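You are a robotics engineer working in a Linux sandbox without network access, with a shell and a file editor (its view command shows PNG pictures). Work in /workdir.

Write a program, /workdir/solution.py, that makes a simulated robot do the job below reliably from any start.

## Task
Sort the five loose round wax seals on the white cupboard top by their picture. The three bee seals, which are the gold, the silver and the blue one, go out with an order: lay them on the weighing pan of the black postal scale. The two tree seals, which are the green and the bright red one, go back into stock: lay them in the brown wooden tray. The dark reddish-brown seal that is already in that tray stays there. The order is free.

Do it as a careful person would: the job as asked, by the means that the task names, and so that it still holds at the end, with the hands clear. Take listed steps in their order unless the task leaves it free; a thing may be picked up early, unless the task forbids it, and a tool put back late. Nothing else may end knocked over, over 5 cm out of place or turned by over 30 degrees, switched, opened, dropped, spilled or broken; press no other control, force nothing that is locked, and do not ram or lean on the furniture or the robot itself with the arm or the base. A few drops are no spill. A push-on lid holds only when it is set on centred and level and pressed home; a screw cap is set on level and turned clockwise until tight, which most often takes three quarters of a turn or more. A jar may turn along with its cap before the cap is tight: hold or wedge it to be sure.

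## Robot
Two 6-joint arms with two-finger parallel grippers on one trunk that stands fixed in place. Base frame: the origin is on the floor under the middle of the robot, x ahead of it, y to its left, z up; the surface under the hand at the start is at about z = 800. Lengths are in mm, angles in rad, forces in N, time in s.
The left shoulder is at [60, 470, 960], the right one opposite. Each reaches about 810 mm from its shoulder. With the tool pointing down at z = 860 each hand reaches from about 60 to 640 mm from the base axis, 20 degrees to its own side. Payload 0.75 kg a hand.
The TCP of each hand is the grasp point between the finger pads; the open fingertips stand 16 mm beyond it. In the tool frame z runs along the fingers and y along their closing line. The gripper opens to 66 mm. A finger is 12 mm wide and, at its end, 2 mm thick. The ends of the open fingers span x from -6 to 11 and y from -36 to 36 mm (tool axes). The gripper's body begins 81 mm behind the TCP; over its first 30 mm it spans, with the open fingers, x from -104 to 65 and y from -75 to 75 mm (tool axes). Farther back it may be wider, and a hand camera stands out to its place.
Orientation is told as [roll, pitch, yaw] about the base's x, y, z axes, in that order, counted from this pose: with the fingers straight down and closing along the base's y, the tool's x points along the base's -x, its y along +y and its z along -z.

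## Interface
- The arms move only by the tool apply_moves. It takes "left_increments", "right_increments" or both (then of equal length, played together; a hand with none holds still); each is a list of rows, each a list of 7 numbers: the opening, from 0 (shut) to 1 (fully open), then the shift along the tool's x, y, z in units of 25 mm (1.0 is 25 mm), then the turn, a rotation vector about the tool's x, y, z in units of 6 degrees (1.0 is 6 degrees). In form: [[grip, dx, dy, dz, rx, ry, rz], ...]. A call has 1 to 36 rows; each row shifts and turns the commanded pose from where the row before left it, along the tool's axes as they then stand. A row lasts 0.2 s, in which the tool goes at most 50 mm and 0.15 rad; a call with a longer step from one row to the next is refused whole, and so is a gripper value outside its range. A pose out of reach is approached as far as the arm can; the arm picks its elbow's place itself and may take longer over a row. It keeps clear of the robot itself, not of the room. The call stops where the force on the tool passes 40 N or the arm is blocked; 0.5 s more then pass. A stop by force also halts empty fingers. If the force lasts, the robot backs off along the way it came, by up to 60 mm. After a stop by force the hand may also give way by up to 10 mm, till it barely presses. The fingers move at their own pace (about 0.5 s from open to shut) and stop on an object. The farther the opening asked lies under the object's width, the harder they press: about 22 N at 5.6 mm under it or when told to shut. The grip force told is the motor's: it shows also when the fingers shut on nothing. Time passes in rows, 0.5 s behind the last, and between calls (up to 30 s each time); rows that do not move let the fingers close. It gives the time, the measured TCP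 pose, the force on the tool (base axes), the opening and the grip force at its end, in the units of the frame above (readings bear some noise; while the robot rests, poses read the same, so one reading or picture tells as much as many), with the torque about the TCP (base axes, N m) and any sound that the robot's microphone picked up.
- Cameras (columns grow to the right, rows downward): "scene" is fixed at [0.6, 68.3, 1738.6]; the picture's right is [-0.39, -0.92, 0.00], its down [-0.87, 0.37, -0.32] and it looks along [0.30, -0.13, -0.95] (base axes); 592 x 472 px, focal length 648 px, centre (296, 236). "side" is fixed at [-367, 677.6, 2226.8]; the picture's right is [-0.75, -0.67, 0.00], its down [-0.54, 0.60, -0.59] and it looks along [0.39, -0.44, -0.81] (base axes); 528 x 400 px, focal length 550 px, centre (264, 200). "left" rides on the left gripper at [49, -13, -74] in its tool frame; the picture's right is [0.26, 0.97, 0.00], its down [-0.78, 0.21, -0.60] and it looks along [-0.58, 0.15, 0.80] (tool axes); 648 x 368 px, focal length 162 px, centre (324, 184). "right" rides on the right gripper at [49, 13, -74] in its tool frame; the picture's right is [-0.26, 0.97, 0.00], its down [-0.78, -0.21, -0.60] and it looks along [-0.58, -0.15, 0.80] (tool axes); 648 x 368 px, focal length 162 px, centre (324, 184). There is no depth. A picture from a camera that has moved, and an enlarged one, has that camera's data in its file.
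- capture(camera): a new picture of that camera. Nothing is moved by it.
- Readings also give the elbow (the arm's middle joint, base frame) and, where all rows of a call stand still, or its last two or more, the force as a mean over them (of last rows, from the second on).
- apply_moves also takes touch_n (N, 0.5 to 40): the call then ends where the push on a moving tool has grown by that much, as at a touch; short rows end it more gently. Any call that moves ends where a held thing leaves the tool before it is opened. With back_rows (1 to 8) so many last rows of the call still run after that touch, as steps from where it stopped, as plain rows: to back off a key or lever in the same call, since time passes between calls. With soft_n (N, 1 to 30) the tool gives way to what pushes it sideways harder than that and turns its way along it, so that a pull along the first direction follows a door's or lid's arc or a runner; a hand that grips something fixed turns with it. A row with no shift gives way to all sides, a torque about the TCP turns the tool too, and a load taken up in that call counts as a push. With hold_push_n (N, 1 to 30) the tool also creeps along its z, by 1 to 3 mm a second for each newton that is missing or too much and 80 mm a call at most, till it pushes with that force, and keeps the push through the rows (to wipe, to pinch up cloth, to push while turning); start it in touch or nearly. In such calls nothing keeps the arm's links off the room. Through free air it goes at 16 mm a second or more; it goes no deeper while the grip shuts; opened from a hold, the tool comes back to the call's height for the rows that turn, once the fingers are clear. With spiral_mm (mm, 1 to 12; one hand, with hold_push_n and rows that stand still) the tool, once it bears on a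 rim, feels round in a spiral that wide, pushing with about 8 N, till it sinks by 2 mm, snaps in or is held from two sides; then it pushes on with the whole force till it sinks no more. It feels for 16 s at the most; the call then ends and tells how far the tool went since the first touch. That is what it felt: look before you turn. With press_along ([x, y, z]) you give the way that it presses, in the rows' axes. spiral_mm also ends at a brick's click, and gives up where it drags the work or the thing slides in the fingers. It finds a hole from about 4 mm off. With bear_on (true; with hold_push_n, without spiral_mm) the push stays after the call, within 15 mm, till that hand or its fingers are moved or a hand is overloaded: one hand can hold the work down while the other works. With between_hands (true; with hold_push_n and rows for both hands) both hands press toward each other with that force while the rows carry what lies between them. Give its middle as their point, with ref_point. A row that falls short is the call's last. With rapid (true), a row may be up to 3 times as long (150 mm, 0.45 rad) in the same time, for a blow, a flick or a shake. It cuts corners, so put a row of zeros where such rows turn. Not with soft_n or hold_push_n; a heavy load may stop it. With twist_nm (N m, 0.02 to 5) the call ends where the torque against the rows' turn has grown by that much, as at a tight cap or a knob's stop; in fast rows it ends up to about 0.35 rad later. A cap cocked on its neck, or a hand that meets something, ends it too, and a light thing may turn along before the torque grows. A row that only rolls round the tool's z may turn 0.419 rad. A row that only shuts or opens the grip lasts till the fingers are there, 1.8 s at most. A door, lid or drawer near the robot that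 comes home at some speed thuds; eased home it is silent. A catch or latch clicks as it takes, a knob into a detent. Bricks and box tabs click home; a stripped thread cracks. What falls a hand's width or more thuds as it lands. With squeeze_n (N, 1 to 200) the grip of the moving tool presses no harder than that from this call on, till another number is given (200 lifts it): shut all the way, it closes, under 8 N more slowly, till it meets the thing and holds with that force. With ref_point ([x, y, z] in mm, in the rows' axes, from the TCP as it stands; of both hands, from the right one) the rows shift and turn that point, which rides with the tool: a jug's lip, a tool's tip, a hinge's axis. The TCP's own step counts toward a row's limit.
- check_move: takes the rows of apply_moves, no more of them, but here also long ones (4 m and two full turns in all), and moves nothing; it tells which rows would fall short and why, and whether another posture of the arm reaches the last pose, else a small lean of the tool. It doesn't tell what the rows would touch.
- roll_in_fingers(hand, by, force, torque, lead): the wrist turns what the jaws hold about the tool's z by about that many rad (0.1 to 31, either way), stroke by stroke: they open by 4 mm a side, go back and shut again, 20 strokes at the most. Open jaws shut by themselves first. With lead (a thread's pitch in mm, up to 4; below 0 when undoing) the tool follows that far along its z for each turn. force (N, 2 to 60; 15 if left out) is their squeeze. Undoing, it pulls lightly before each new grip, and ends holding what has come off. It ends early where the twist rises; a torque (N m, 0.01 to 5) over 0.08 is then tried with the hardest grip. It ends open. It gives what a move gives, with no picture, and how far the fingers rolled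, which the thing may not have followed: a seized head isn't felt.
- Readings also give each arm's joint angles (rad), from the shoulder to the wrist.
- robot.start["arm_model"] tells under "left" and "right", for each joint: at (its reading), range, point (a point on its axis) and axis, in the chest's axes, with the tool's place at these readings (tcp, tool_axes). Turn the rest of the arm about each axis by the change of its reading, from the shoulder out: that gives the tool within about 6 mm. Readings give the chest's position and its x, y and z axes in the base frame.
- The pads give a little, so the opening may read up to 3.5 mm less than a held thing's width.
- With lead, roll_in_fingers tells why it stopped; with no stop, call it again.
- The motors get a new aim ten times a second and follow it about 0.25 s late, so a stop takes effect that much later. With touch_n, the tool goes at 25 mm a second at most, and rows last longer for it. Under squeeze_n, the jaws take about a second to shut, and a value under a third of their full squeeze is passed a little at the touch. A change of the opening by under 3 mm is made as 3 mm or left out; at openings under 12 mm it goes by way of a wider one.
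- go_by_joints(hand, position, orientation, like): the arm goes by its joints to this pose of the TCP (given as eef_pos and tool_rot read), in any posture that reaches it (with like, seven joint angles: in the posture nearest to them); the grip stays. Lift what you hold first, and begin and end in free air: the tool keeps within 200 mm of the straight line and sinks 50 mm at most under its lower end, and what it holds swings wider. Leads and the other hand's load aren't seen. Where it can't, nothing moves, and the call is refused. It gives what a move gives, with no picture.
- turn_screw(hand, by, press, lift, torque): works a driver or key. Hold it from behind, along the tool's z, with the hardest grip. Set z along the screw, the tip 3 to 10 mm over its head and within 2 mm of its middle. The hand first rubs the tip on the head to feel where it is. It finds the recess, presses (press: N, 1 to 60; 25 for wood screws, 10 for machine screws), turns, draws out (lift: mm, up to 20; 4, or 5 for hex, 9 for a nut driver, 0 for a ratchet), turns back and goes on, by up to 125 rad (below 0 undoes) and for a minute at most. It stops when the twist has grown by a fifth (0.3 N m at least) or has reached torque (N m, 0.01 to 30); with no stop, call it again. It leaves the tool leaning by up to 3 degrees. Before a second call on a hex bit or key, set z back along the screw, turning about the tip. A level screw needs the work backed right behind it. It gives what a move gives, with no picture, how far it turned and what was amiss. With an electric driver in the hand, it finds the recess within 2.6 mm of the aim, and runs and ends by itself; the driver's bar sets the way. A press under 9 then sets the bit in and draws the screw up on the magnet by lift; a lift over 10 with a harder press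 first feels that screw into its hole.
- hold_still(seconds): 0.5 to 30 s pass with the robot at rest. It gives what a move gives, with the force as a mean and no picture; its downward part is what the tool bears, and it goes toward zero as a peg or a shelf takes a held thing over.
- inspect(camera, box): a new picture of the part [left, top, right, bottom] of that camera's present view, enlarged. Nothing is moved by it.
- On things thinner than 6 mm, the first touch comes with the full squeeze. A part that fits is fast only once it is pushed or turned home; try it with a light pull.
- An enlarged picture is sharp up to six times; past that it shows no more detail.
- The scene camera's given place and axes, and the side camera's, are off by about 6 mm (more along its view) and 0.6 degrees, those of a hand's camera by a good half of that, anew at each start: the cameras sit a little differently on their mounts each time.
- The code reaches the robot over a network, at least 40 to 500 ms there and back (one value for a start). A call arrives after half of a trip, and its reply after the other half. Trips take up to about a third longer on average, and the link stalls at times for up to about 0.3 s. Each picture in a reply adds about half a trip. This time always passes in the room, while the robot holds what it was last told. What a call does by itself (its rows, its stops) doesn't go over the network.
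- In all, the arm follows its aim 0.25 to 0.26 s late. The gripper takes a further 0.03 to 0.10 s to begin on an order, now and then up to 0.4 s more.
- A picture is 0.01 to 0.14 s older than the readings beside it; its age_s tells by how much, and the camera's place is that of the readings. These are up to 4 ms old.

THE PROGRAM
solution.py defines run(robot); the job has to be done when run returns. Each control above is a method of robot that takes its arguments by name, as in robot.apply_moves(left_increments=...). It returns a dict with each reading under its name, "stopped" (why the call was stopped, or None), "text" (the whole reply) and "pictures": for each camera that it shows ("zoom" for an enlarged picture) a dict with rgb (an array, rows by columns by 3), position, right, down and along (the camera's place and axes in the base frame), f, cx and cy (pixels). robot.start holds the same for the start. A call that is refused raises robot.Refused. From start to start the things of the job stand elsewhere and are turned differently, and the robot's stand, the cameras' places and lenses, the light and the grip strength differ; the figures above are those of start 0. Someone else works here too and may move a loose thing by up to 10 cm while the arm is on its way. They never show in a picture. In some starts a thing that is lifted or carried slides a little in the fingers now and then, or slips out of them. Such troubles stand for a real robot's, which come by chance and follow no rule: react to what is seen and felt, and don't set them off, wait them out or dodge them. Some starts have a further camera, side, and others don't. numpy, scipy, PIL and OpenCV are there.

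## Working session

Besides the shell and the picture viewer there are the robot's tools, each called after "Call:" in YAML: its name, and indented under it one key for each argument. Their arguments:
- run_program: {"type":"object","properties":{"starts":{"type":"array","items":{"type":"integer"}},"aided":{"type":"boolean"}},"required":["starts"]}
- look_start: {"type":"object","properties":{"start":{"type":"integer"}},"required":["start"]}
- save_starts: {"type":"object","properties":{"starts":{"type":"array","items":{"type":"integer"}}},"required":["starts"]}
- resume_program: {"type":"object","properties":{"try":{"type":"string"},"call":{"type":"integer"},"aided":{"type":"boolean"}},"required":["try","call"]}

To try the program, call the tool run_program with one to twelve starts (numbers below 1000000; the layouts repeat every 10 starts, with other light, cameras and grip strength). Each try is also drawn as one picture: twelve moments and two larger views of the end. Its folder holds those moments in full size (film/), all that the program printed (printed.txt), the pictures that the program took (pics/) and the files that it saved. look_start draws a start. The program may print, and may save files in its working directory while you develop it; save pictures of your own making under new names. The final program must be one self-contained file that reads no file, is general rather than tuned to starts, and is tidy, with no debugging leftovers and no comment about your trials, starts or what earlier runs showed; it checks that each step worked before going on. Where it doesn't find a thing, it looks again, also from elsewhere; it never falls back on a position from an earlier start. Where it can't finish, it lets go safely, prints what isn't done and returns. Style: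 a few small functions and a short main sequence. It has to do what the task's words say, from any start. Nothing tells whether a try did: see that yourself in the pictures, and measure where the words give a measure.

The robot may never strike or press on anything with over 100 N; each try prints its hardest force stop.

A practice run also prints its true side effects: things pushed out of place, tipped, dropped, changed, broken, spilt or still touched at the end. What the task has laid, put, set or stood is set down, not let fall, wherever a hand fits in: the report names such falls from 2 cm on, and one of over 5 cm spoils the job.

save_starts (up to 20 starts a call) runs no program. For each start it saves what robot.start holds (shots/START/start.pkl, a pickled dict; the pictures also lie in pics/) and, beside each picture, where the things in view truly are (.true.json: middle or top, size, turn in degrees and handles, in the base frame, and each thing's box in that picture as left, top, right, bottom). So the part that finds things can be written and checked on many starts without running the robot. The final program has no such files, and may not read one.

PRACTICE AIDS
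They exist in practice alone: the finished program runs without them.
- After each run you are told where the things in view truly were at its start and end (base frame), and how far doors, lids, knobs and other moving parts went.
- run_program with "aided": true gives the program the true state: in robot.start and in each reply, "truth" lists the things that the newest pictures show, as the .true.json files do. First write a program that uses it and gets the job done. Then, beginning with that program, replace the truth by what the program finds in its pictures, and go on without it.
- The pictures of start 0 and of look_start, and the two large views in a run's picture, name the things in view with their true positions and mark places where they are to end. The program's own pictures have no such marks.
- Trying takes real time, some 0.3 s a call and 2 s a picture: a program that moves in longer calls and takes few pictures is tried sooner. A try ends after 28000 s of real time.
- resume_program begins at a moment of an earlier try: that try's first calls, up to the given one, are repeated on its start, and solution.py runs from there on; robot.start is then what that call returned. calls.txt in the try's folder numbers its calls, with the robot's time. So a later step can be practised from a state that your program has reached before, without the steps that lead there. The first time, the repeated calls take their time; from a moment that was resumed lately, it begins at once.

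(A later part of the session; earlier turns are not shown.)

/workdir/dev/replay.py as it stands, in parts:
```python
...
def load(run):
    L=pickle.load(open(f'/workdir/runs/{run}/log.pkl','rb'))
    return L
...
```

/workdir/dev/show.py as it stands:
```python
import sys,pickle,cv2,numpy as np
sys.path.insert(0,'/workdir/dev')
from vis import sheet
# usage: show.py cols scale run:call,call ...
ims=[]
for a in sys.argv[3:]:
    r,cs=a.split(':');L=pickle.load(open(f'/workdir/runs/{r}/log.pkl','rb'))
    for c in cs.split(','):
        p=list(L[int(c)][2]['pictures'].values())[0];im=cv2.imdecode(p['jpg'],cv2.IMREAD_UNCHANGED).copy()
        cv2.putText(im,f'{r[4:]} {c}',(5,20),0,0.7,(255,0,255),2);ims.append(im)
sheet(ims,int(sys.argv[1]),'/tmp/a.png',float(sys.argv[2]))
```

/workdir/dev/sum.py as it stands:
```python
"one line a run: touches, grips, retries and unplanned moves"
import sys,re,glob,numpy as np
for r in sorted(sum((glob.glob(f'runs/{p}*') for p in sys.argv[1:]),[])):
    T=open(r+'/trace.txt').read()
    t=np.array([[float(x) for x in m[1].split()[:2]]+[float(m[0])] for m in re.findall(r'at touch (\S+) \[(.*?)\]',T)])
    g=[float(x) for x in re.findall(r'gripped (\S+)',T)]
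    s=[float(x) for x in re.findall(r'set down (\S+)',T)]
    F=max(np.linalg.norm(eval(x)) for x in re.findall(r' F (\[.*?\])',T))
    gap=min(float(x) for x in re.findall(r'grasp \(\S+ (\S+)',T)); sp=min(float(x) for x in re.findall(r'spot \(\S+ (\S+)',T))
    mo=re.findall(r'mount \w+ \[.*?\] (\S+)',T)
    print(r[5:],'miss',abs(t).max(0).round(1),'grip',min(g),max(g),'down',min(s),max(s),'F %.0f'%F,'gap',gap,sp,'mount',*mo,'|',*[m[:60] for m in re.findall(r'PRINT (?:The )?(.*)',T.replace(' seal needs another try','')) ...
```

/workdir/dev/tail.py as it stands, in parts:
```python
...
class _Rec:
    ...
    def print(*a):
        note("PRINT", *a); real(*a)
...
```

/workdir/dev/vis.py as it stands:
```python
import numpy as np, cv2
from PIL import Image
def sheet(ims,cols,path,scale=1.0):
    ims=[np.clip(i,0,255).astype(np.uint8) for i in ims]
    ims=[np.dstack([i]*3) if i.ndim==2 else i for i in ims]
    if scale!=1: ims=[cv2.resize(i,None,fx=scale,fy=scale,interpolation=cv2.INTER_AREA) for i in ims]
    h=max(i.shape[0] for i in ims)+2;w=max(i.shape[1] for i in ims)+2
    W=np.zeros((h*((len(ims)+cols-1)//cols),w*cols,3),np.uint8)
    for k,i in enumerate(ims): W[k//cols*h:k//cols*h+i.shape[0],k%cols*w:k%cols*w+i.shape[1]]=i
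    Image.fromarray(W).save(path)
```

Call:
run_program:
  starts: [40,41,42,43,44,45,47,48,49,56]
  aided: true

```text
start 40: the program ran to its end; ended at 299 s after 205 calls; force stops 0; side effects: none; picture: runs/014_start40/film.png
truly, at the start (base frame, mm): bee wax seal middle [314.0, 47.0, 802.0], turned -60.0 degrees; postal scale pan top [378.0, 170.0, 818.0], turned -90.0 degrees; bee wax seal middle [320.0, 0.0, 802.0], turned -1.0 degrees; bee wax seal middle [423.0, 23.0, 802.0], turned -167.0 degrees; tree wax seal middle [269.0, -72.0, 802.0], turned 14.0 degrees; wax seal tray top [359.0, -225.0, 803.0], turned 175.0 degrees; tree wax seal middle [378.0, -68.0, 802.0], turned 130.0 degrees; postal scale middle [360.0, 170.0, 809.0], turned -90.0 degrees; postal scale tare button middle [274.0, 115.0, 819.0], slid to -0.0 (shut 0.0, open 2.0); mug middle [515.0, -5.0, 847.0], turned 180.0 degrees; dye dish middle [595.0, 120.0, 815.0], turned -90.0 degrees; wax seal tray middle [359.0, -225.0, 809.0], turned 175.0 degrees; wax pellet middle [379.0, 351.0, 805.0], turned -39.0 degrees; wax pellet middle [401.0, 354.0, 805.0], turned 29.0 degrees; tree wax seal middle [348.0, -253.0, 805.0], turned 15.0 degrees; wax pellet middle [419.0, 356.0, 805.0], turned 97.0 degrees
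truly, at the end (base frame, mm): bee wax seal middle [340.0, 164.0, 820.0], turned -62.0 degrees; postal scale pan top [378.0, 170.0, 818.0], turned -90.0 degrees; bee wax seal middle [382.0, 131.0, 820.0], turned -2.0 degrees; bee wax seal middle [373.0, 214.0, 820.0], turned -170.0 degrees; tree wax seal middle [316.0, -213.0, 805.0], turned -20.0 degrees; wax seal tray top [357.0, -227.0, 803.0], turned 176.0 degrees; tree wax seal middle [393.0, -223.0, 805.0], turned 129.0 degrees; bee seal die middle [300.0, 460.0, 844.0], turned -90.0 degrees; sponge middle [340.0, -400.0, 816.0]; wax pellet middle [384.0, 407.0, 805.0], turned -90.0 degrees; stone tile middle [310.0, 570.0, 804.0], turned -90.0 degrees; wax pellet middle [383.0, 392.0, 805.0], turned -73.0 degrees; wax pellet middle [397.0, 404.0, 805.0], turned -22.0 degrees; wax pellet middle [381.0, 373.0, 805.0], turned -56.0 degrees; wax pellet middle [397.0, 389.0, 805.0], turned -5.0 degrees; wax warmer switch middle [439.0, 510.0, 822.0], turned to 8.0 degrees (shut 8.0, open -8.0)
truly, parts that move: postal scale tare button slides from 0 (shut) to 2 (open) mm: -0 at the start, -0 to -0 on the way, -0 at the end; wax warmer switch turns from 8 (shut) to -8 (open) degrees: 8 at the start, 8 to 8 on the way, 8 at the end; spray bottle trigger turns from 0 (shut) to 20 (open) degrees: -0 at the start, -0 to -0 on the way, -0 at the end; right supply cupboard door turns from 0 (shut) to 108 (open) degrees: 0 at the start, 0 to 0 on the way, 0 at the end
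The gold seal needs another try: it is not where it was.
All five seals are sorted.

start 41: the program ran to its end; ended at 290 s after 193 calls; force stops 0; side effects: none; picture: runs/014_start41/film.png
truly, at the start (base frame, mm): bee wax seal middle [319.0, 83.0, 802.0], turned -43.0 degrees; postal scale pan top [428.0, 220.0, 818.0], turned -90.0 degrees; bee wax seal middle [314.0, 33.0, 802.0], turned 3.0 degrees; bee wax seal middle [392.0, 90.0, 802.0], turned -144.0 degrees; tree wax seal middle [375.0, -17.0, 802.0], turned 132.0 degrees; wax seal tray top [431.0, -205.0, 803.0], turned 9.0 degrees; tree wax seal middle [466.0, -17.0, 802.0], turned -26.0 degrees; tree wax seal middle [435.0, -175.0, 805.0], turned -151.0 degrees; postal scale tare button middle [324.0, 165.0, 819.0], slid to -0.0 (shut 0.0, open 2.0); wax seal tray middle [431.0, -205.0, 809.0], turned 9.0 degrees; postal scale middle [410.0, 220.0, 809.0], turned -90.0 degrees; paste brush middle [560.0, -180.0, 806.0], turned -90.0 degrees; sponge middle [390.0, -350.0, 816.0]; mug middle [565.0, 45.0, 847.0], turned 180.0 degrees; spray bottle trigger middle [630.0, -319.0, 980.0], turned to -0.0 degrees (shut 0.0, open 20.0); wax pellet middle [429.0, 401.0, 805.0], turned -39.0 degrees
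truly, at the end (base frame, mm): bee wax seal middle [388.0, 182.0, 820.0], turned -43.0 degrees; postal scale pan top [428.0, 220.0, 818.0], turned -90.0 degrees; bee wax seal middle [386.0, 265.0, 820.0], turned 11.0 degrees; bee wax seal middle [431.0, 237.0, 820.0], turned -143.0 degrees; tree wax seal middle [434.0, -239.0, 805.0], turned -176.0 degrees; wax seal tray top [429.0, -206.0, 803.0], turned 9.0 degrees; tree wax seal middle [397.0, -212.0, 805.0], turned -52.0 degrees; bee seal die middle [350.0, 510.0, 844.0], turned -90.0 degrees; sponge middle [390.0, -350.0, 816.0]; wax pellet middle [431.0, 423.0, 805.0], turned -56.0 degrees; wax pellet middle [429.0, 401.0, 805.0], turned -39.0 degrees; wax pellet middle [449.0, 424.0, 805.0], turned 12.0 degrees; wax pellet tray middle [450.0, 430.0, 806.0], turned -90.0 degrees; stone tile middle [360.0, 620.0, 804.0], turned -90.0 degrees; wax pellet middle [451.0, 404.0, 805.0], turned 29.0 degrees; wax pellet middle [472.0, 436.0, 805.0], turned 63.0 degrees
truly, parts that move: postal scale tare button slides from 0 (shut) to 2 (open) mm: -0 at the start, -0 to -0 on the way, -0 at the end; spray bottle trigger turns from 0 (shut) to 20 (open) degrees: -0 at the start, -0 to -0 on the way, -0 at the end; right supply cupboard door turns from 0 (shut) to 108 (open) degrees: 0 at the start, 0 to 0 on the way, 0 at the end
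All five seals are sorted.

start 42: the program ran to its end; ended at 311 s after 210 calls; force stops 0; side effects: none; picture: runs/014_start42/film.png
truly, at the start (base frame, mm): bee wax seal middle [329.0, 99.0, 802.0], turned 27.0 degrees; postal scale pan top [378.0, 220.0, 818.0], turned -90.0 degrees; bee wax seal middle [270.0, 50.0, 802.0], turned 92.0 degrees; bee wax seal middle [364.0, 17.0, 802.0], turned -164.0 degrees; tree wax seal middle [312.0, -52.0, 802.0], turned -176.0 degrees; wax seal tray top [394.0, -177.0, 803.0], turned 105.0 degrees; tree wax seal middle [389.0, -26.0, 802.0], turned -15.0 degrees; tree wax seal middle [364.0, -176.0, 805.0], turned -55.0 degrees; wax seal tray middle [394.0, -177.0, 809.0], turned 105.0 degrees; postal scale middle [360.0, 220.0, 809.0], turned -90.0 degrees; postal scale tare button middle [274.0, 165.0, 819.0], slid to -0.0 (shut 0.0, open 2.0); paste brush middle [510.0, -180.0, 806.0], turned -90.0 degrees; sponge middle [340.0, -350.0, 816.0]; wax pellet middle [379.0, 401.0, 805.0], turned -39.0 degrees; wax pellet middle [401.0, 404.0, 805.0], turned 29.0 degrees; spray bottle trigger middle [580.0, -319.0, 980.0], turned to -0.0 degrees (shut 0.0, open 20.0)
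truly, at the end (base frame, mm): bee wax seal middle [339.0, 203.0, 820.0], turned 6.0 degrees; postal scale pan top [378.0, 220.0, 818.0], turned -90.0 degrees; bee wax seal middle [341.0, 257.0, 820.0], turned 84.0 degrees; bee wax seal middle [384.0, 179.0, 820.0], turned -163.0 degrees; tree wax seal middle [395.0, -218.0, 805.0], turned -158.0 degrees; wax seal tray top [389.0, -175.0, 803.0], turned 105.0 degrees; tree wax seal middle [402.0, -146.0, 805.0], turned -18.0 degrees; bee seal die middle [300.0, 510.0, 844.0], turned -90.0 degrees; sponge middle [340.0, -350.0, 816.0]; wax pellet middle [384.0, 457.0, 805.0], turned -90.0 degrees; wax pellet middle [383.0, 442.0, 805.0], turned -73.0 degrees; wax pellet middle [381.0, 423.0, 805.0], turned -56.0 degrees; wax pellet middle [379.0, 401.0, 805.0], turned -39.0 degrees; wax pellet middle [397.0, 454.0, 805.0], turned -22.0 degrees; wax pellet middle [397.0, 439.0, 805.0], turned -5.0 degrees; wax pellet middle [399.0, 424.0, 805.0], turned 12.0 degrees
truly, parts that move: postal scale tare button slides from 0 (shut) to 2 (open) mm: -0 at the start, -0 to -0 on the way, -0 at the end; spray bottle trigger turns from 0 (shut) to 20 (open) degrees: -0 at the start, -0 to -0 on the way, -0 at the end; right supply cupboard door turns from 0 (shut) to 108 (open) degrees: 0 at the start, 0 to 0 on the way, 0 at the end
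The gold seal needs another try: it is not where it was.
All five seals are sorted.

start 43: the program ran to its end; ended at 257 s after 192 calls; force stops 0; side effects: none; picture: runs/014_start43/film.png
truly, at the start (base frame, mm): bee wax seal middle [301.0, 71.0, 802.0], turned 70.0 degrees; postal scale pan top [378.0, 220.0, 818.0], turned -90.0 degrees; bee wax seal middle [286.0, 19.0, 802.0], turned 108.0 degrees; bee wax seal middle [360.0, 35.0, 802.0], turned -66.0 degrees; tree wax seal middle [270.0, -154.0, 802.0], turned 8.0 degrees; wax seal tray top [393.0, -205.0, 803.0], turned -91.0 degrees; tree wax seal middle [328.0, -18.0, 802.0], turned 21.0 degrees; postal scale middle [360.0, 220.0, 809.0], turned -90.0 degrees; wax seal tray middle [393.0, -205.0, 809.0], turned -91.0 degrees; postal scale tare button middle [274.0, 165.0, 819.0], slid to -0.0 (shut 0.0, open 2.0); tree wax seal middle [422.0, -214.0, 805.0], turned 109.0 degrees; wax pellet middle [401.0, 404.0, 805.0], turned 29.0 degrees; wax pellet middle [419.0, 406.0, 805.0], turned 97.0 degrees; wax pellet middle [379.0, 401.0, 805.0], turned -39.0 degrees; paste tin middle [590.0, 300.0, 811.0], turned -90.0 degrees; dye dish middle [595.0, 170.0, 815.0], turned -90.0 degrees
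truly, at the end (base frame, mm): bee wax seal middle [384.0, 179.0, 820.0], turned 71.0 degrees; postal scale pan top [378.0, 220.0, 818.0], turned -90.0 degrees; bee wax seal middle [384.0, 261.0, 820.0], turned 108.0 degrees; bee wax seal middle [343.0, 204.0, 820.0], turned -71.0 degrees; tree wax seal middle [362.0, -177.0, 805.0], turned -18.0 degrees; wax seal tray top [391.0, -206.0, 803.0], turned -91.0 degrees; tree wax seal middle [386.0, -250.0, 805.0], turned 38.0 degrees; bee seal die middle [300.0, 510.0, 844.0], turned -90.0 degrees; sponge middle [340.0, -350.0, 816.0]; wax pellet middle [384.0, 457.0, 805.0], turned -90.0 degrees; wax pellet middle [383.0, 442.0, 805.0], turned -73.0 degrees; wax pellet middle [381.0, 423.0, 805.0], turned -56.0 degrees; wax pellet middle [379.0, 401.0, 805.0], turned -39.0 degrees; wax pellet tray middle [400.0, 430.0, 806.0], turned -90.0 degrees; wax pellet middle [401.0, 404.0, 805.0], turned 29.0 degrees; wax pellet middle [419.0, 406.0, 805.0], turned 97.0 degrees
truly, parts that move: postal scale tare button slides from 0 (shut) to 2 (open) mm: -0 at the start, -0 to -0 on the way, -0 at the end; spray bottle trigger turns from 0 (shut) to 20 (open) degrees: -0 at the start, -0 to -0 on the way, -0 at the end; right supply cupboard door turns from 0 (shut) to 108 (open) degrees: 0 at the start, 0 to 0 on the way, 0 at the end; wax warmer switch turns from 8 (shut) to -8 (open) degrees: 8 at the start, 8 to 8 on the way, 8 at the end
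All five seals are sorted.

start 44: the program ran to its end; ended at 372 s after 246 calls; force stops 1, the hardest at 40 N; side effects: none; picture: runs/014_start44/film.png
truly, at the start (base frame, mm): bee wax seal middle [266.0, 100.0, 802.0], turned 58.0 degrees; postal scale pan top [378.0, 220.0, 818.0], turned -90.0 degrees; bee wax seal middle [311.0, 31.0, 802.0], turned 70.0 degrees; bee wax seal middle [350.0, 48.0, 802.0], turned -2.0 degrees; tree wax seal middle [286.0, -11.0, 802.0], turned 70.0 degrees; wax seal tray top [389.0, -170.0, 803.0], turned -176.0 degrees; tree wax seal middle [373.0, -57.0, 802.0], turned -9.0 degrees; postal scale tare button middle [274.0, 165.0, 819.0], slid to -0.0 (shut 0.0, open 2.0); wax seal tray middle [389.0, -170.0, 809.0], turned -176.0 degrees; postal scale middle [360.0, 220.0, 809.0], turned -90.0 degrees; tree wax seal middle [383.0, -199.0, 805.0], turned 24.0 degrees; mug middle [515.0, 45.0, 847.0], turned 180.0 degrees; paste brush middle [510.0, -180.0, 806.0], turned -90.0 degrees; sponge middle [340.0, -350.0, 816.0]; dye dish middle [595.0, 170.0, 815.0], turned -90.0 degrees; wax pellet tray middle [400.0, 430.0, 806.0], turned -90.0 degrees
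truly, at the end (base frame, mm): bee wax seal middle [382.0, 235.0, 820.0], turned 59.0 degrees; postal scale pan top [378.0, 220.0, 818.0], turned -90.0 degrees; bee wax seal middle [339.0, 180.0, 820.0], turned 68.0 degrees; bee wax seal middle [339.0, 261.0, 820.0], turned 4.0 degrees; tree wax seal middle [337.0, -161.0, 805.0], turned 8.0 degrees; wax seal tray top [389.0, -170.0, 803.0], turned -176.0 degrees; tree wax seal middle [414.0, -157.0, 805.0], turned -6.0 degrees; sponge middle [340.0, -350.0, 816.0]; wax pellet middle [384.0, 457.0, 805.0], turned -90.0 degrees; wax pellet middle [383.0, 442.0, 805.0], turned -73.0 degrees; wax pellet middle [381.0, 423.0, 805.0], turned -56.0 degrees; wax pellet middle [379.0, 401.0, 805.0], turned -39.0 degrees; wax pellet middle [397.0, 454.0, 805.0], turned -22.0 degrees; wax pellet middle [397.0, 439.0, 805.0], turned -5.0 degrees; wax pellet middle [399.0, 424.0, 805.0], turned 12.0 degrees; wax pellet tray middle [400.0, 430.0, 806.0], turned -90.0 degrees
truly, parts that move: postal scale tare button slides from 0 (shut) to 2 (open) mm: -0 at the start, -0 to -0 on the way, -0 at the end; wax warmer switch turns from 8 (shut) to -8 (open) degrees: 8 at the start, 8 to 8 on the way, 8 at the end; right supply cupboard door turns from 0 (shut) to 108 (open) degrees: 0 at the start, 0 to 0 on the way, 0 at the end; spray bottle trigger turns from 0 (shut) to 20 (open) degrees: -0 at the start, -0 to -0 on the way, -0 at the end
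The gold seal needs another try: it does not lie flat between the fingers.
The gold seal needs another try: the left arm's move ended early (stopped in row 1 (left hand): the force on the tool passed its limit at 40 N (the readings are from after the stop); the commanded pose is now the measured one).
All five seals are sorted.

start 45: the program ran to its end; ended at 383 s after 232 calls; force stops 0; side effects: none; picture: runs/014_start45/film.png
truly, at the start (base frame, mm): bee wax seal middle [346.0, 47.0, 802.0], turned -43.0 degrees; postal scale pan top [428.0, 220.0, 818.0], turned -90.0 degrees; bee wax seal middle [376.0, -4.0, 802.0], turned -31.0 degrees; bee wax seal middle [414.0, 44.0, 802.0], turned 8.0 degrees; tree wax seal middle [318.0, -72.0, 802.0], turned -145.0 degrees; wax seal tray top [408.0, -225.0, 803.0], turned 0.0 degrees; tree wax seal middle [436.0, -54.0, 802.0], turned -83.0 degrees; tree wax seal middle [416.0, -196.0, 805.0], turned -160.0 degrees; postal scale tare button middle [324.0, 165.0, 819.0], slid to -0.0 (shut 0.0, open 2.0); wax seal tray middle [408.0, -225.0, 809.0], turned 0.0 degrees; postal scale middle [410.0, 220.0, 809.0], turned -90.0 degrees; paste brush middle [560.0, -180.0, 806.0], turned -90.0 degrees; sponge middle [390.0, -350.0, 816.0]; mug middle [565.0, 45.0, 847.0], turned 180.0 degrees; wax pellet tray middle [450.0, 430.0, 806.0], turned -90.0 degrees; dye dish middle [645.0, 170.0, 815.0], turned -90.0 degrees
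truly, at the end (base frame, mm): bee wax seal middle [391.0, 181.0, 820.0], turned -45.0 degrees; postal scale pan top [428.0, 220.0, 818.0], turned -90.0 degrees; bee wax seal middle [433.0, 268.0, 820.0], turned -32.0 degrees; bee wax seal middle [390.0, 241.0, 820.0], turned 139.0 degrees; tree wax seal middle [452.0, -268.0, 805.0], turned -108.0 degrees; wax seal tray top [406.0, -223.0, 803.0], turned 0.0 degrees; tree wax seal middle [385.0, -239.0, 805.0], turned -83.0 degrees; bee seal die middle [350.0, 510.0, 844.0], turned -90.0 degrees; sponge middle [390.0, -350.0, 816.0]; wax pellet middle [433.0, 442.0, 805.0], turned -73.0 degrees; wax pellet middle [434.0, 457.0, 805.0], turned -90.0 degrees; wax pellet middle [431.0, 423.0, 805.0], turned -56.0 degrees; wax pellet middle [429.0, 401.0, 805.0], turned -39.0 degrees; wax pellet middle [447.0, 454.0, 805.0], turned -22.0 degrees; wax pellet middle [447.0, 439.0, 805.0], turned -5.0 degrees; wax pellet middle [449.0, 424.0, 805.0], turned 12.0 degrees
truly, parts that move: postal scale tare button slides from 0 (shut) to 2 (open) mm: -0 at the start, -0 to -0 on the way, -0 at the end; wax warmer switch turns from 8 (shut) to -8 (open) degrees: 8 at the start, 8 to 8 on the way, 8 at the end; right supply cupboard door turns from 0 (shut) to 108 (open) degrees: 0 at the start, 0 to 0 on the way, 0 at the end; spray bottle trigger turns from 0 (shut) to 20 (open) degrees: -0 at the start, -0 to -0 on the way, -0 at the end
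The blue seal needs another try: it is not where it was.
The red seal needs another try: the right arm's move ended early (stopped in row 13 (right hand): the held thing left the tool; the commanded pose is now the measured one).
The blue seal needs another try: the left arm's move ended early (stopped in row 6 (left hand): the held thing left the tool; the commanded pose is now the measured one).
All five seals are sorted.

start 47: the program ran to its end; ended at 262 s after 184 calls; force stops 0; side effects: none; picture: runs/014_start47/film.png
truly, at the start (base frame, mm): bee wax seal middle [332.0, 82.0, 802.0], turned 21.0 degrees; postal scale pan top [428.0, 220.0, 818.0], turned -90.0 degrees; bee wax seal middle [371.0, 12.0, 802.0], turned -48.0 degrees; bee wax seal middle [448.0, 69.0, 802.0], turned 16.0 degrees; tree wax seal middle [314.0, -37.0, 802.0], turned 84.0 degrees; wax seal tray top [432.0, -187.0, 803.0], turned 72.0 degrees; tree wax seal middle [392.0, -50.0, 802.0], turned 169.0 degrees; postal scale tare button middle [324.0, 165.0, 819.0], slid to -0.0 (shut 0.0, open 2.0); postal scale middle [410.0, 220.0, 809.0], turned -90.0 degrees; tree wax seal middle [407.0, -170.0, 805.0], turned -88.0 degrees; wax seal tray middle [432.0, -187.0, 809.0], turned 72.0 degrees; mug middle [565.0, 45.0, 847.0], turned 180.0 degrees; sponge middle [390.0, -350.0, 816.0]; wax pellet middle [451.0, 404.0, 805.0], turned 29.0 degrees; wax pellet middle [431.0, 423.0, 805.0], turned -56.0 degrees; wax pellet middle [449.0, 424.0, 805.0], turned 12.0 degrees
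truly, at the end (base frame, mm): bee wax seal middle [389.0, 181.0, 820.0], turned 15.0 degrees; postal scale pan top [428.0, 220.0, 818.0], turned -90.0 degrees; bee wax seal middle [427.0, 266.0, 820.0], turned -50.0 degrees; bee wax seal middle [392.0, 241.0, 820.0], turned -49.0 degrees; tree wax seal middle [466.0, -159.0, 805.0], turned 142.0 degrees; wax seal tray top [436.0, -190.0, 803.0], turned 72.0 degrees; tree wax seal middle [434.0, -240.0, 805.0], turned 170.0 degrees; bee seal die middle [350.0, 510.0, 844.0], turned -90.0 degrees; sponge middle [390.0, -350.0, 816.0]; wax pellet middle [434.0, 457.0, 805.0], turned -90.0 degrees; wax pellet middle [433.0, 442.0, 805.0], turned -73.0 degrees; wax pellet middle [431.0, 423.0, 805.0], turned -56.0 degrees; wax pellet middle [429.0, 401.0, 805.0], turned -39.0 degrees; wax pellet middle [447.0, 454.0, 805.0], turned -22.0 degrees; wax pellet middle [447.0, 439.0, 805.0], turned -5.0 degrees; wax pellet middle [449.0, 424.0, 805.0], turned 12.0 degrees
truly, parts that move: postal scale tare button slides from 0 (shut) to 2 (open) mm: -0 at the start, -0 to -0 on the way, -0 at the end; spray bottle trigger turns from 0 (shut) to 20 (open) degrees: -0 at the start, -0 to -0 on the way, -0 at the end; right supply cupboard door turns from 0 (shut) to 108 (open) degrees: 0 at the start, 0 to 0 on the way, 0 at the end; wax warmer switch turns from 8 (shut) to -8 (open) degrees: 8 at the start, 8 to 8 on the way, 8 at the end
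All five seals are sorted.

start 48: the program ran to its end; ended at 237 s after 175 calls; force stops 0; side effects: wax seal green tipped; picture: runs/014_start48/film.png
truly, at the start (base frame, mm): bee wax seal middle [315.0, 128.0, 802.0], turned 98.0 degrees; postal scale pan top [378.0, 270.0, 818.0], turned -90.0 degrees; bee wax seal middle [315.0, 63.0, 802.0], turned 8.0 degrees; bee wax seal middle [366.0, 93.0, 802.0], turned 156.0 degrees; tree wax seal middle [271.0, -22.0, 802.0], turned -86.0 degrees; wax seal tray top [363.0, -173.0, 803.0], turned 6.0 degrees; tree wax seal middle [342.0, -5.0, 802.0], turned -165.0 degrees; tree wax seal middle [368.0, -144.0, 805.0], turned -154.0 degrees; wax seal tray middle [363.0, -173.0, 809.0], turned 6.0 degrees; postal scale middle [360.0, 270.0, 809.0], turned -90.0 degrees; postal scale tare button middle [274.0, 215.0, 819.0], slid to -0.0 (shut 0.0, open 2.0); sponge middle [340.0, -300.0, 816.0]; spray bottle trigger middle [580.0, -269.0, 980.0], turned to -0.0 degrees (shut 0.0, open 20.0); paste brush middle [510.0, -130.0, 806.0], turned -90.0 degrees; mug middle [515.0, 95.0, 847.0], turned 180.0 degrees; spray bottle middle [580.0, -300.0, 912.0], turned -90.0 degrees
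truly, at the end (base frame, mm): bee wax seal middle [380.0, 229.0, 820.0], turned 100.0 degrees; postal scale pan top [378.0, 270.0, 818.0], turned -90.0 degrees; bee wax seal middle [336.0, 313.0, 820.0], turned 6.0 degrees; bee wax seal middle [337.0, 258.0, 820.0], turned 155.0 degrees; tree wax seal middle [397.0, -197.0, 805.0], turned -25.0 degrees; wax seal tray top [363.0, -173.0, 803.0], turned 6.0 degrees; tree wax seal middle [326.0, -149.0, 805.0], turned -66.0 degrees; wax pellet middle [379.0, 451.0, 805.0], turned -39.0 degrees; wax pellet middle [381.0, 473.0, 805.0], turned -56.0 degrees; wax pellet middle [383.0, 492.0, 805.0], turned -73.0 degrees; wax pellet middle [384.0, 507.0, 805.0], turned -90.0 degrees; wax pellet middle [399.0, 474.0, 805.0], turned 12.0 degrees; wax pellet middle [401.0, 454.0, 805.0], turned 29.0 degrees; wax pellet middle [397.0, 489.0, 805.0], turned -5.0 degrees; wax pellet middle [397.0, 504.0, 805.0], turned -22.0 degrees; wax pellet tray middle [400.0, 480.0, 806.0], turned -90.0 degrees
truly, parts that move: postal scale tare button slides from 0 (shut) to 2 (open) mm: -0 at the start, -0 to -0 on the way, -0 at the end; spray bottle trigger turns from 0 (shut) to 20 (open) degrees: -0 at the start, -0 to -0 on the way, -0 at the end; right supply cupboard door turns from 0 (shut) to 108 (open) degrees: 0 at the start, 0 to 0 on the way, 0 at the end
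The green seal needs another try: the right arm's move ended early (stopped in row 9 (right hand): the held thing left the tool; the commanded pose is now the measured one).
All five seals are sorted.

start 49: the program ran to its end; ended at 273 s after 211 calls; force stops 0; side effects: none; picture: runs/014_start49/film.png
truly, at the start (base frame, mm): bee wax seal middle [336.0, 82.0, 802.0], turned 3.0 degrees; postal scale pan top [428.0, 220.0, 818.0], turned -90.0 degrees; bee wax seal middle [353.0, -2.0, 802.0], turned 129.0 degrees; bee wax seal middle [407.0, 28.0, 802.0], turned -130.0 degrees; tree wax seal middle [318.0, -97.0, 802.0], turned -15.0 degrees; wax seal tray top [441.0, -171.0, 803.0], turned 0.0 degrees; tree wax seal middle [453.0, -38.0, 802.0], turned -46.0 degrees; postal scale tare button middle [324.0, 165.0, 819.0], slid to -0.0 (shut 0.0, open 2.0); wax seal tray middle [441.0, -171.0, 809.0], turned 0.0 degrees; tree wax seal middle [450.0, -142.0, 805.0], turned -160.0 degrees; postal scale middle [410.0, 220.0, 809.0], turned -90.0 degrees; sponge middle [390.0, -350.0, 816.0]; paste brush middle [560.0, -180.0, 806.0], turned -90.0 degrees; mug middle [565.0, 45.0, 847.0], turned 180.0 degrees; spray bottle trigger middle [630.0, -319.0, 980.0], turned to -0.0 degrees (shut 0.0, open 20.0); right supply cupboard door middle [287.0, -148.0, 640.0], turned to 0.0 degrees (shut 0.0, open 108.0)
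truly, at the end (base frame, mm): bee wax seal middle [432.0, 178.0, 820.0], turned 3.0 degrees; postal scale pan top [428.0, 220.0, 818.0], turned -90.0 degrees; bee wax seal middle [430.0, 263.0, 820.0], turned 125.0 degrees; bee wax seal middle [389.0, 206.0, 820.0], turned -135.0 degrees; tree wax seal middle [389.0, -157.0, 805.0], turned -34.0 degrees; wax seal tray top [440.0, -174.0, 803.0], turned 0.0 degrees; tree wax seal middle [425.0, -198.0, 805.0], turned -17.0 degrees; bee seal die middle [350.0, 510.0, 844.0], turned -90.0 degrees; sponge middle [390.0, -350.0, 816.0]; wax pellet tray middle [450.0, 430.0, 806.0], turned -90.0 degrees; stone tile middle [360.0, 620.0, 804.0], turned -90.0 degrees; wax warmer switch middle [489.0, 560.0, 822.0], turned to 8.0 degrees (shut 8.0, open -8.0); postal scale middle [410.0, 220.0, 809.0], turned -90.0 degrees; melting spoon middle [550.0, 618.0, 852.0], turned -90.0 degrees; wax warmer middle [537.0, 603.0, 826.0], turned -90.0 degrees; postal scale tare button middle [324.0, 165.0, 819.0], slid to -0.0 (shut 0.0, open 2.0)
truly, parts that move: postal scale tare button slides from 0 (shut) to 2 (open) mm: -0 at the start, -0 to -0 on the way, -0 at the end; spray bottle trigger turns from 0 (shut) to 20 (open) degrees: -0 at the start, -0 to -0 on the way, -0 at the end; right supply cupboard door turns from 0 (shut) to 108 (open) degrees: 0 at the start, 0 to 0 on the way, 0 at the end; wax warmer switch turns from 8 (shut) to -8 (open) degrees: 8 at the start, 8 to 8 on the way, 8 at the end; left supply cupboard door turns from 0 (shut) to 108 (open) degrees: 0 at the start, 0 to 0 on the way, 0 at the end
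The blue seal needs another try: it is not where it was.
All five seals are sorted.

start 56: the program ran to its end; ended at 307 s after 194 calls; force stops 0; side effects: none; picture: runs/014_start56/film.png
truly, at the start (base frame, mm): bee wax seal middle [285.0, 96.0, 802.0], turned -127.0 degrees; postal scale pan top [378.0, 220.0, 818.0], turned -90.0 degrees; bee wax seal middle [268.0, 48.0, 802.0], turned 1.0 degrees; bee wax seal middle [358.0, 78.0, 802.0], turned 34.0 degrees; tree wax seal middle [295.0, -28.0, 802.0], turned -14.0 degrees; wax seal tray top [344.0, -206.0, 803.0], turned -94.0 degrees; tree wax seal middle [340.0, -49.0, 802.0], turned -41.0 degrees; postal scale middle [360.0, 220.0, 809.0], turned -90.0 degrees; postal scale tare button middle [274.0, 165.0, 819.0], slid to -0.0 (shut 0.0, open 2.0); mug middle [515.0, 45.0, 847.0], turned 180.0 degrees; wax pellet middle [379.0, 401.0, 805.0], turned -39.0 degrees; wax pellet middle [401.0, 404.0, 805.0], turned 29.0 degrees; wax pellet middle [419.0, 406.0, 805.0], turned 97.0 degrees; wax pellet middle [381.0, 423.0, 805.0], turned -56.0 degrees; wax pellet middle [399.0, 424.0, 805.0], turned 12.0 degrees; dye dish middle [595.0, 170.0, 815.0], turned -90.0 degrees
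truly, at the end (base frame, mm): bee wax seal middle [380.0, 178.0, 820.0], turned -132.0 degrees; postal scale pan top [378.0, 220.0, 818.0], turned -90.0 degrees; bee wax seal middle [339.0, 257.0, 820.0], turned 3.0 degrees; bee wax seal middle [341.0, 205.0, 820.0], turned 26.0 degrees; tree wax seal middle [357.0, -156.0, 805.0], turned -3.0 degrees; wax seal tray top [342.0, -206.0, 803.0], turned -94.0 degrees; tree wax seal middle [319.0, -234.0, 805.0], turned -44.0 degrees; sponge middle [340.0, -350.0, 816.0]; wax pellet middle [384.0, 457.0, 805.0], turned -90.0 degrees; wax pellet middle [383.0, 442.0, 805.0], turned -73.0 degrees; wax pellet middle [381.0, 423.0, 805.0], turned -56.0 degrees; wax pellet middle [397.0, 454.0, 805.0], turned -22.0 degrees; wax pellet middle [379.0, 401.0, 805.0], turned -39.0 degrees; wax pellet middle [397.0, 439.0, 805.0], turned -5.0 degrees; wax pellet middle [399.0, 424.0, 805.0], turned 12.0 degrees; wax pellet tray middle [400.0, 430.0, 806.0], turned -90.0 degrees
truly, parts that move: postal scale tare button slides from 0 (shut) to 2 (open) mm: -0 at the start, -0 to -0 on the way, -0 at the end; right supply cupboard door turns from 0 (shut) to 108 (open) degrees: 0 at the start, 0 to 0 on the way, 0 at the end
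All five seals are sorted.
```

```bash
cd /workdir; python dev/sum.py 014
```

```text
014_start40 miss [0.9 1.2 2.1] grip 30.2 31.7 down -0.24 0.78 F 30 gap 9.13 16.41 mount 0.89 0.76 | gold: it is not where it was.
014_start41 miss [1.3 1.4 2.5] grip 30.2 30.6 down -0.25 0.82 F 28 gap 9.74 11.91 mount 0.97 0.86 |
014_start42 miss [1.2 1.6 3.8] grip 30.2 31.7 down -1.81 0.94 F 32 gap 9.12 13.92 mount 0.97 0.79 | gold: it is not where it was.
014_start43 miss [1.3 0.8 3.1] grip 30.4 31.5 down -0.94 2.17 F 28 gap 11.0 17.53 mount 0.98 0.84 |
014_start44 miss [1.2 1.1 1.8] grip 30.2 39.9 down -0.53 2.36 F 27 gap 10.11 16.69 mount 0.97 0.81 | gold: it does not lie flat between the fingers. gold: the left arm's move ended early (stopped in row 1 (lef
014_start45 miss [2.  1.4 4.8] grip 30.2 31.6 down -1.5 0.37 F 32 gap 3.99 13.7 mount 0.96 0.83 | blue: it is not where it was. red: the right arm's move ended early (stopped in row 13 (ri blue: the left arm's move ended early (stopped in row 6 (lef
014_start47 miss [0.8 1.5 4.5] grip 30.2 30.8 down -1.5 0.38 F 35 gap 8.88 16.74 mount 0.97 0.89 |
014_start48 miss [1.5 1.1 3.9] grip 30.2 31.7 down -0.13 0.85 F 29 gap 11.0 16.48 mount 0.93 0.88 | green: the right arm's move ended early (stopped in row 9 (r
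014_start49 miss [1.9 1.2 1.8] grip 30.3 31.3 down -1.3 0.0 F 32 gap 9.45 13.89 mount 0.98 0.89 | blue: it is not where it was.
014_start56 miss [0.5 0.4 2.6] grip 30.0 31.2 down -1.87 0.76 F 30 gap 10.38 15.99 mount 0.96 0.81 |
```

```bash
cd /workdir; for r in 014_start48 014_start45 010_start27; do echo == $r; grep -B3 -A1 'drive.*held thing left' runs/$r/trace.txt | grep -E 'drive|gripped' | sed -E 's/cmd.*true/true/; s/stopped in (row [0-9]+).*/\1 SLIP/' | cut -c1-150; done; python dev/rep.py 'TRUE|PRINT|=====|spot' 014_start48 014_start45 | cut -c1-90 | grep -A1 -B2 'PRINT The'; python - <<'EOF'
import pickle,cv2,numpy as np,sys
sys.path.insert(0,'dev')
L=pickle.load(open('runs/014_start48/log.pkl','rb'))
print([t for t in L[-1][2]['truth'] if 'tree' in t['name']] or [t for t in L[-3][2]['truth'] if 'tree' in t['name']])
print(len(L))
EOF
python dev/show.py 2 1 014_start48:173
```

```text
== 014_start48
[132] drive right 176.50 true [342.5  -6.4 799.8] tilt [-0.8  0.2] F [-12.8, -16.4, 6.3] w 30.70 None
[132] gripped 30.70
[133] drive right 178.70 true [341.3 -12.8 828.7] tilt [1.5 0.1] F [-0.8, -4.2, -8.3] w 30.70 None
[134] drive right 181.60 true [ 338.6 -173.7  841.1] tilt [1.  0.4] F [2.7, 3.7, 1.4] w 0.00 row 9 SLIP
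[135] drive right 182.80 true [ 338.6 -173.8  841. ] tilt [1.  0.5] F [2.3, 3.5, 0.2] w 0.00 None
== 014_start45
[159] drive right 263.10 true [320.  -86.6 799.6] tilt [-0.8  0. ] F [-1.1, -4.8, 16.2] w 31.60 None
[159] gripped 31.60
[160] drive right 265.80 true [316.4 -90.2 833.2] tilt [ 0.7 -1.3] F [1.3, 3.4, -7.8] w 31.60 None
[161] drive right 269.80 true [ 438.2 -264.4  841.7] tilt [0.3 0.9] F [-3.3, -1.5, -1.2] w 0.00 row 13 SLIP
[162] drive right 271.30 true [ 438.2 -264.4  841.8] tilt [0.3 1. ] F [-3.0, -0.9, -1.0] w 0.00 None
[186] gripped 30.20
[187] drive left 311.00 true [491.9  69.  827.5] tilt [-18.7  -0.1] F [-1.1, -0.5, -8.9] w 30.20 None
[188] drive left 314.20 true [387.5 233.  844.1] tilt [-19.6   0.6] F [9.7, -10.4, -4.6] w 30.20 None
[189] drive left 316.60 true [390.5 231.8 832.5] tilt [-21.2  -0.6] F [2.1, -0.7, -0.6] w 0.00 row 6 SLIP
[190] drive left 318.00 true [390.4 231.8 832.5] tilt [-21.2  -0.6] F [0.9, -1.4, -0.3] w 0.00 None
== 010_start27
[52] drive left 68.20 true [367.4  14.3 800. ] tilt [-0.8  0.2] F [4.7, -6.6, 11.2] w 30.80 None
[52] gripped 30.80
[53] drive left 70.60 true [364.7  19.5 826.6] tilt [1.4 0.3] F [2.3, -3.0, 0.8] w 0.00 row 8 SLIP
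[54] drive left 71.80 true [364.7  19.5 826.6] tilt [1.4 0.3] F [2.9, -3.0, 0.3] w 0.00 None
119 ===== green
119 spot (16.26 16.48 [ 340.  -182.7  803. ])
135 PRINT The green seal needs another try: the right arm's move ended early (stopped in r
138    TRUE tree wax seal [ 325. -149.  805.] tilt 180
--
88 ===== blue
88 spot (15.51 16.21 [400.5 220.5 818. ])
95 PRINT The blue seal needs another try: it is not where it was.
95    TRUE bee wax seal [491.  79. 802.] tilt 0
--
145 ===== red
145 spot (13.12 13.70 [ 440.5 -265.5  803. ])
162 PRINT The red seal needs another try: the right arm's move ended early (stopped in row
165    TRUE tree wax seal [ 452. -268.  805.] tilt 0
173 ===== blue
173 spot (15.85 16.99 [386.5 234.5 818. ])
190 PRINT The blue seal needs another try: the left arm's move ended early (stopped in row
193    TRUE bee wax seal [362. 244. 820.] tilt 0
[{'name': 'tree wax seal', 'centre': [397.0, -197.0, 805.0], 'size': [32.0, 33.0, 4.0], 'yaw': -25.0, 'tilt': 0, 'foot_top_z': [803.0, 807.0]}, {'name': 'tree wax seal', 'centre': [326.0, -149.0, 805.0], 'size': [33.0, 32.0, 4.0], 'yaw': -66.0, 'tilt': 180, 'foot_top_z': [803.0, 807.0]}]
176
```

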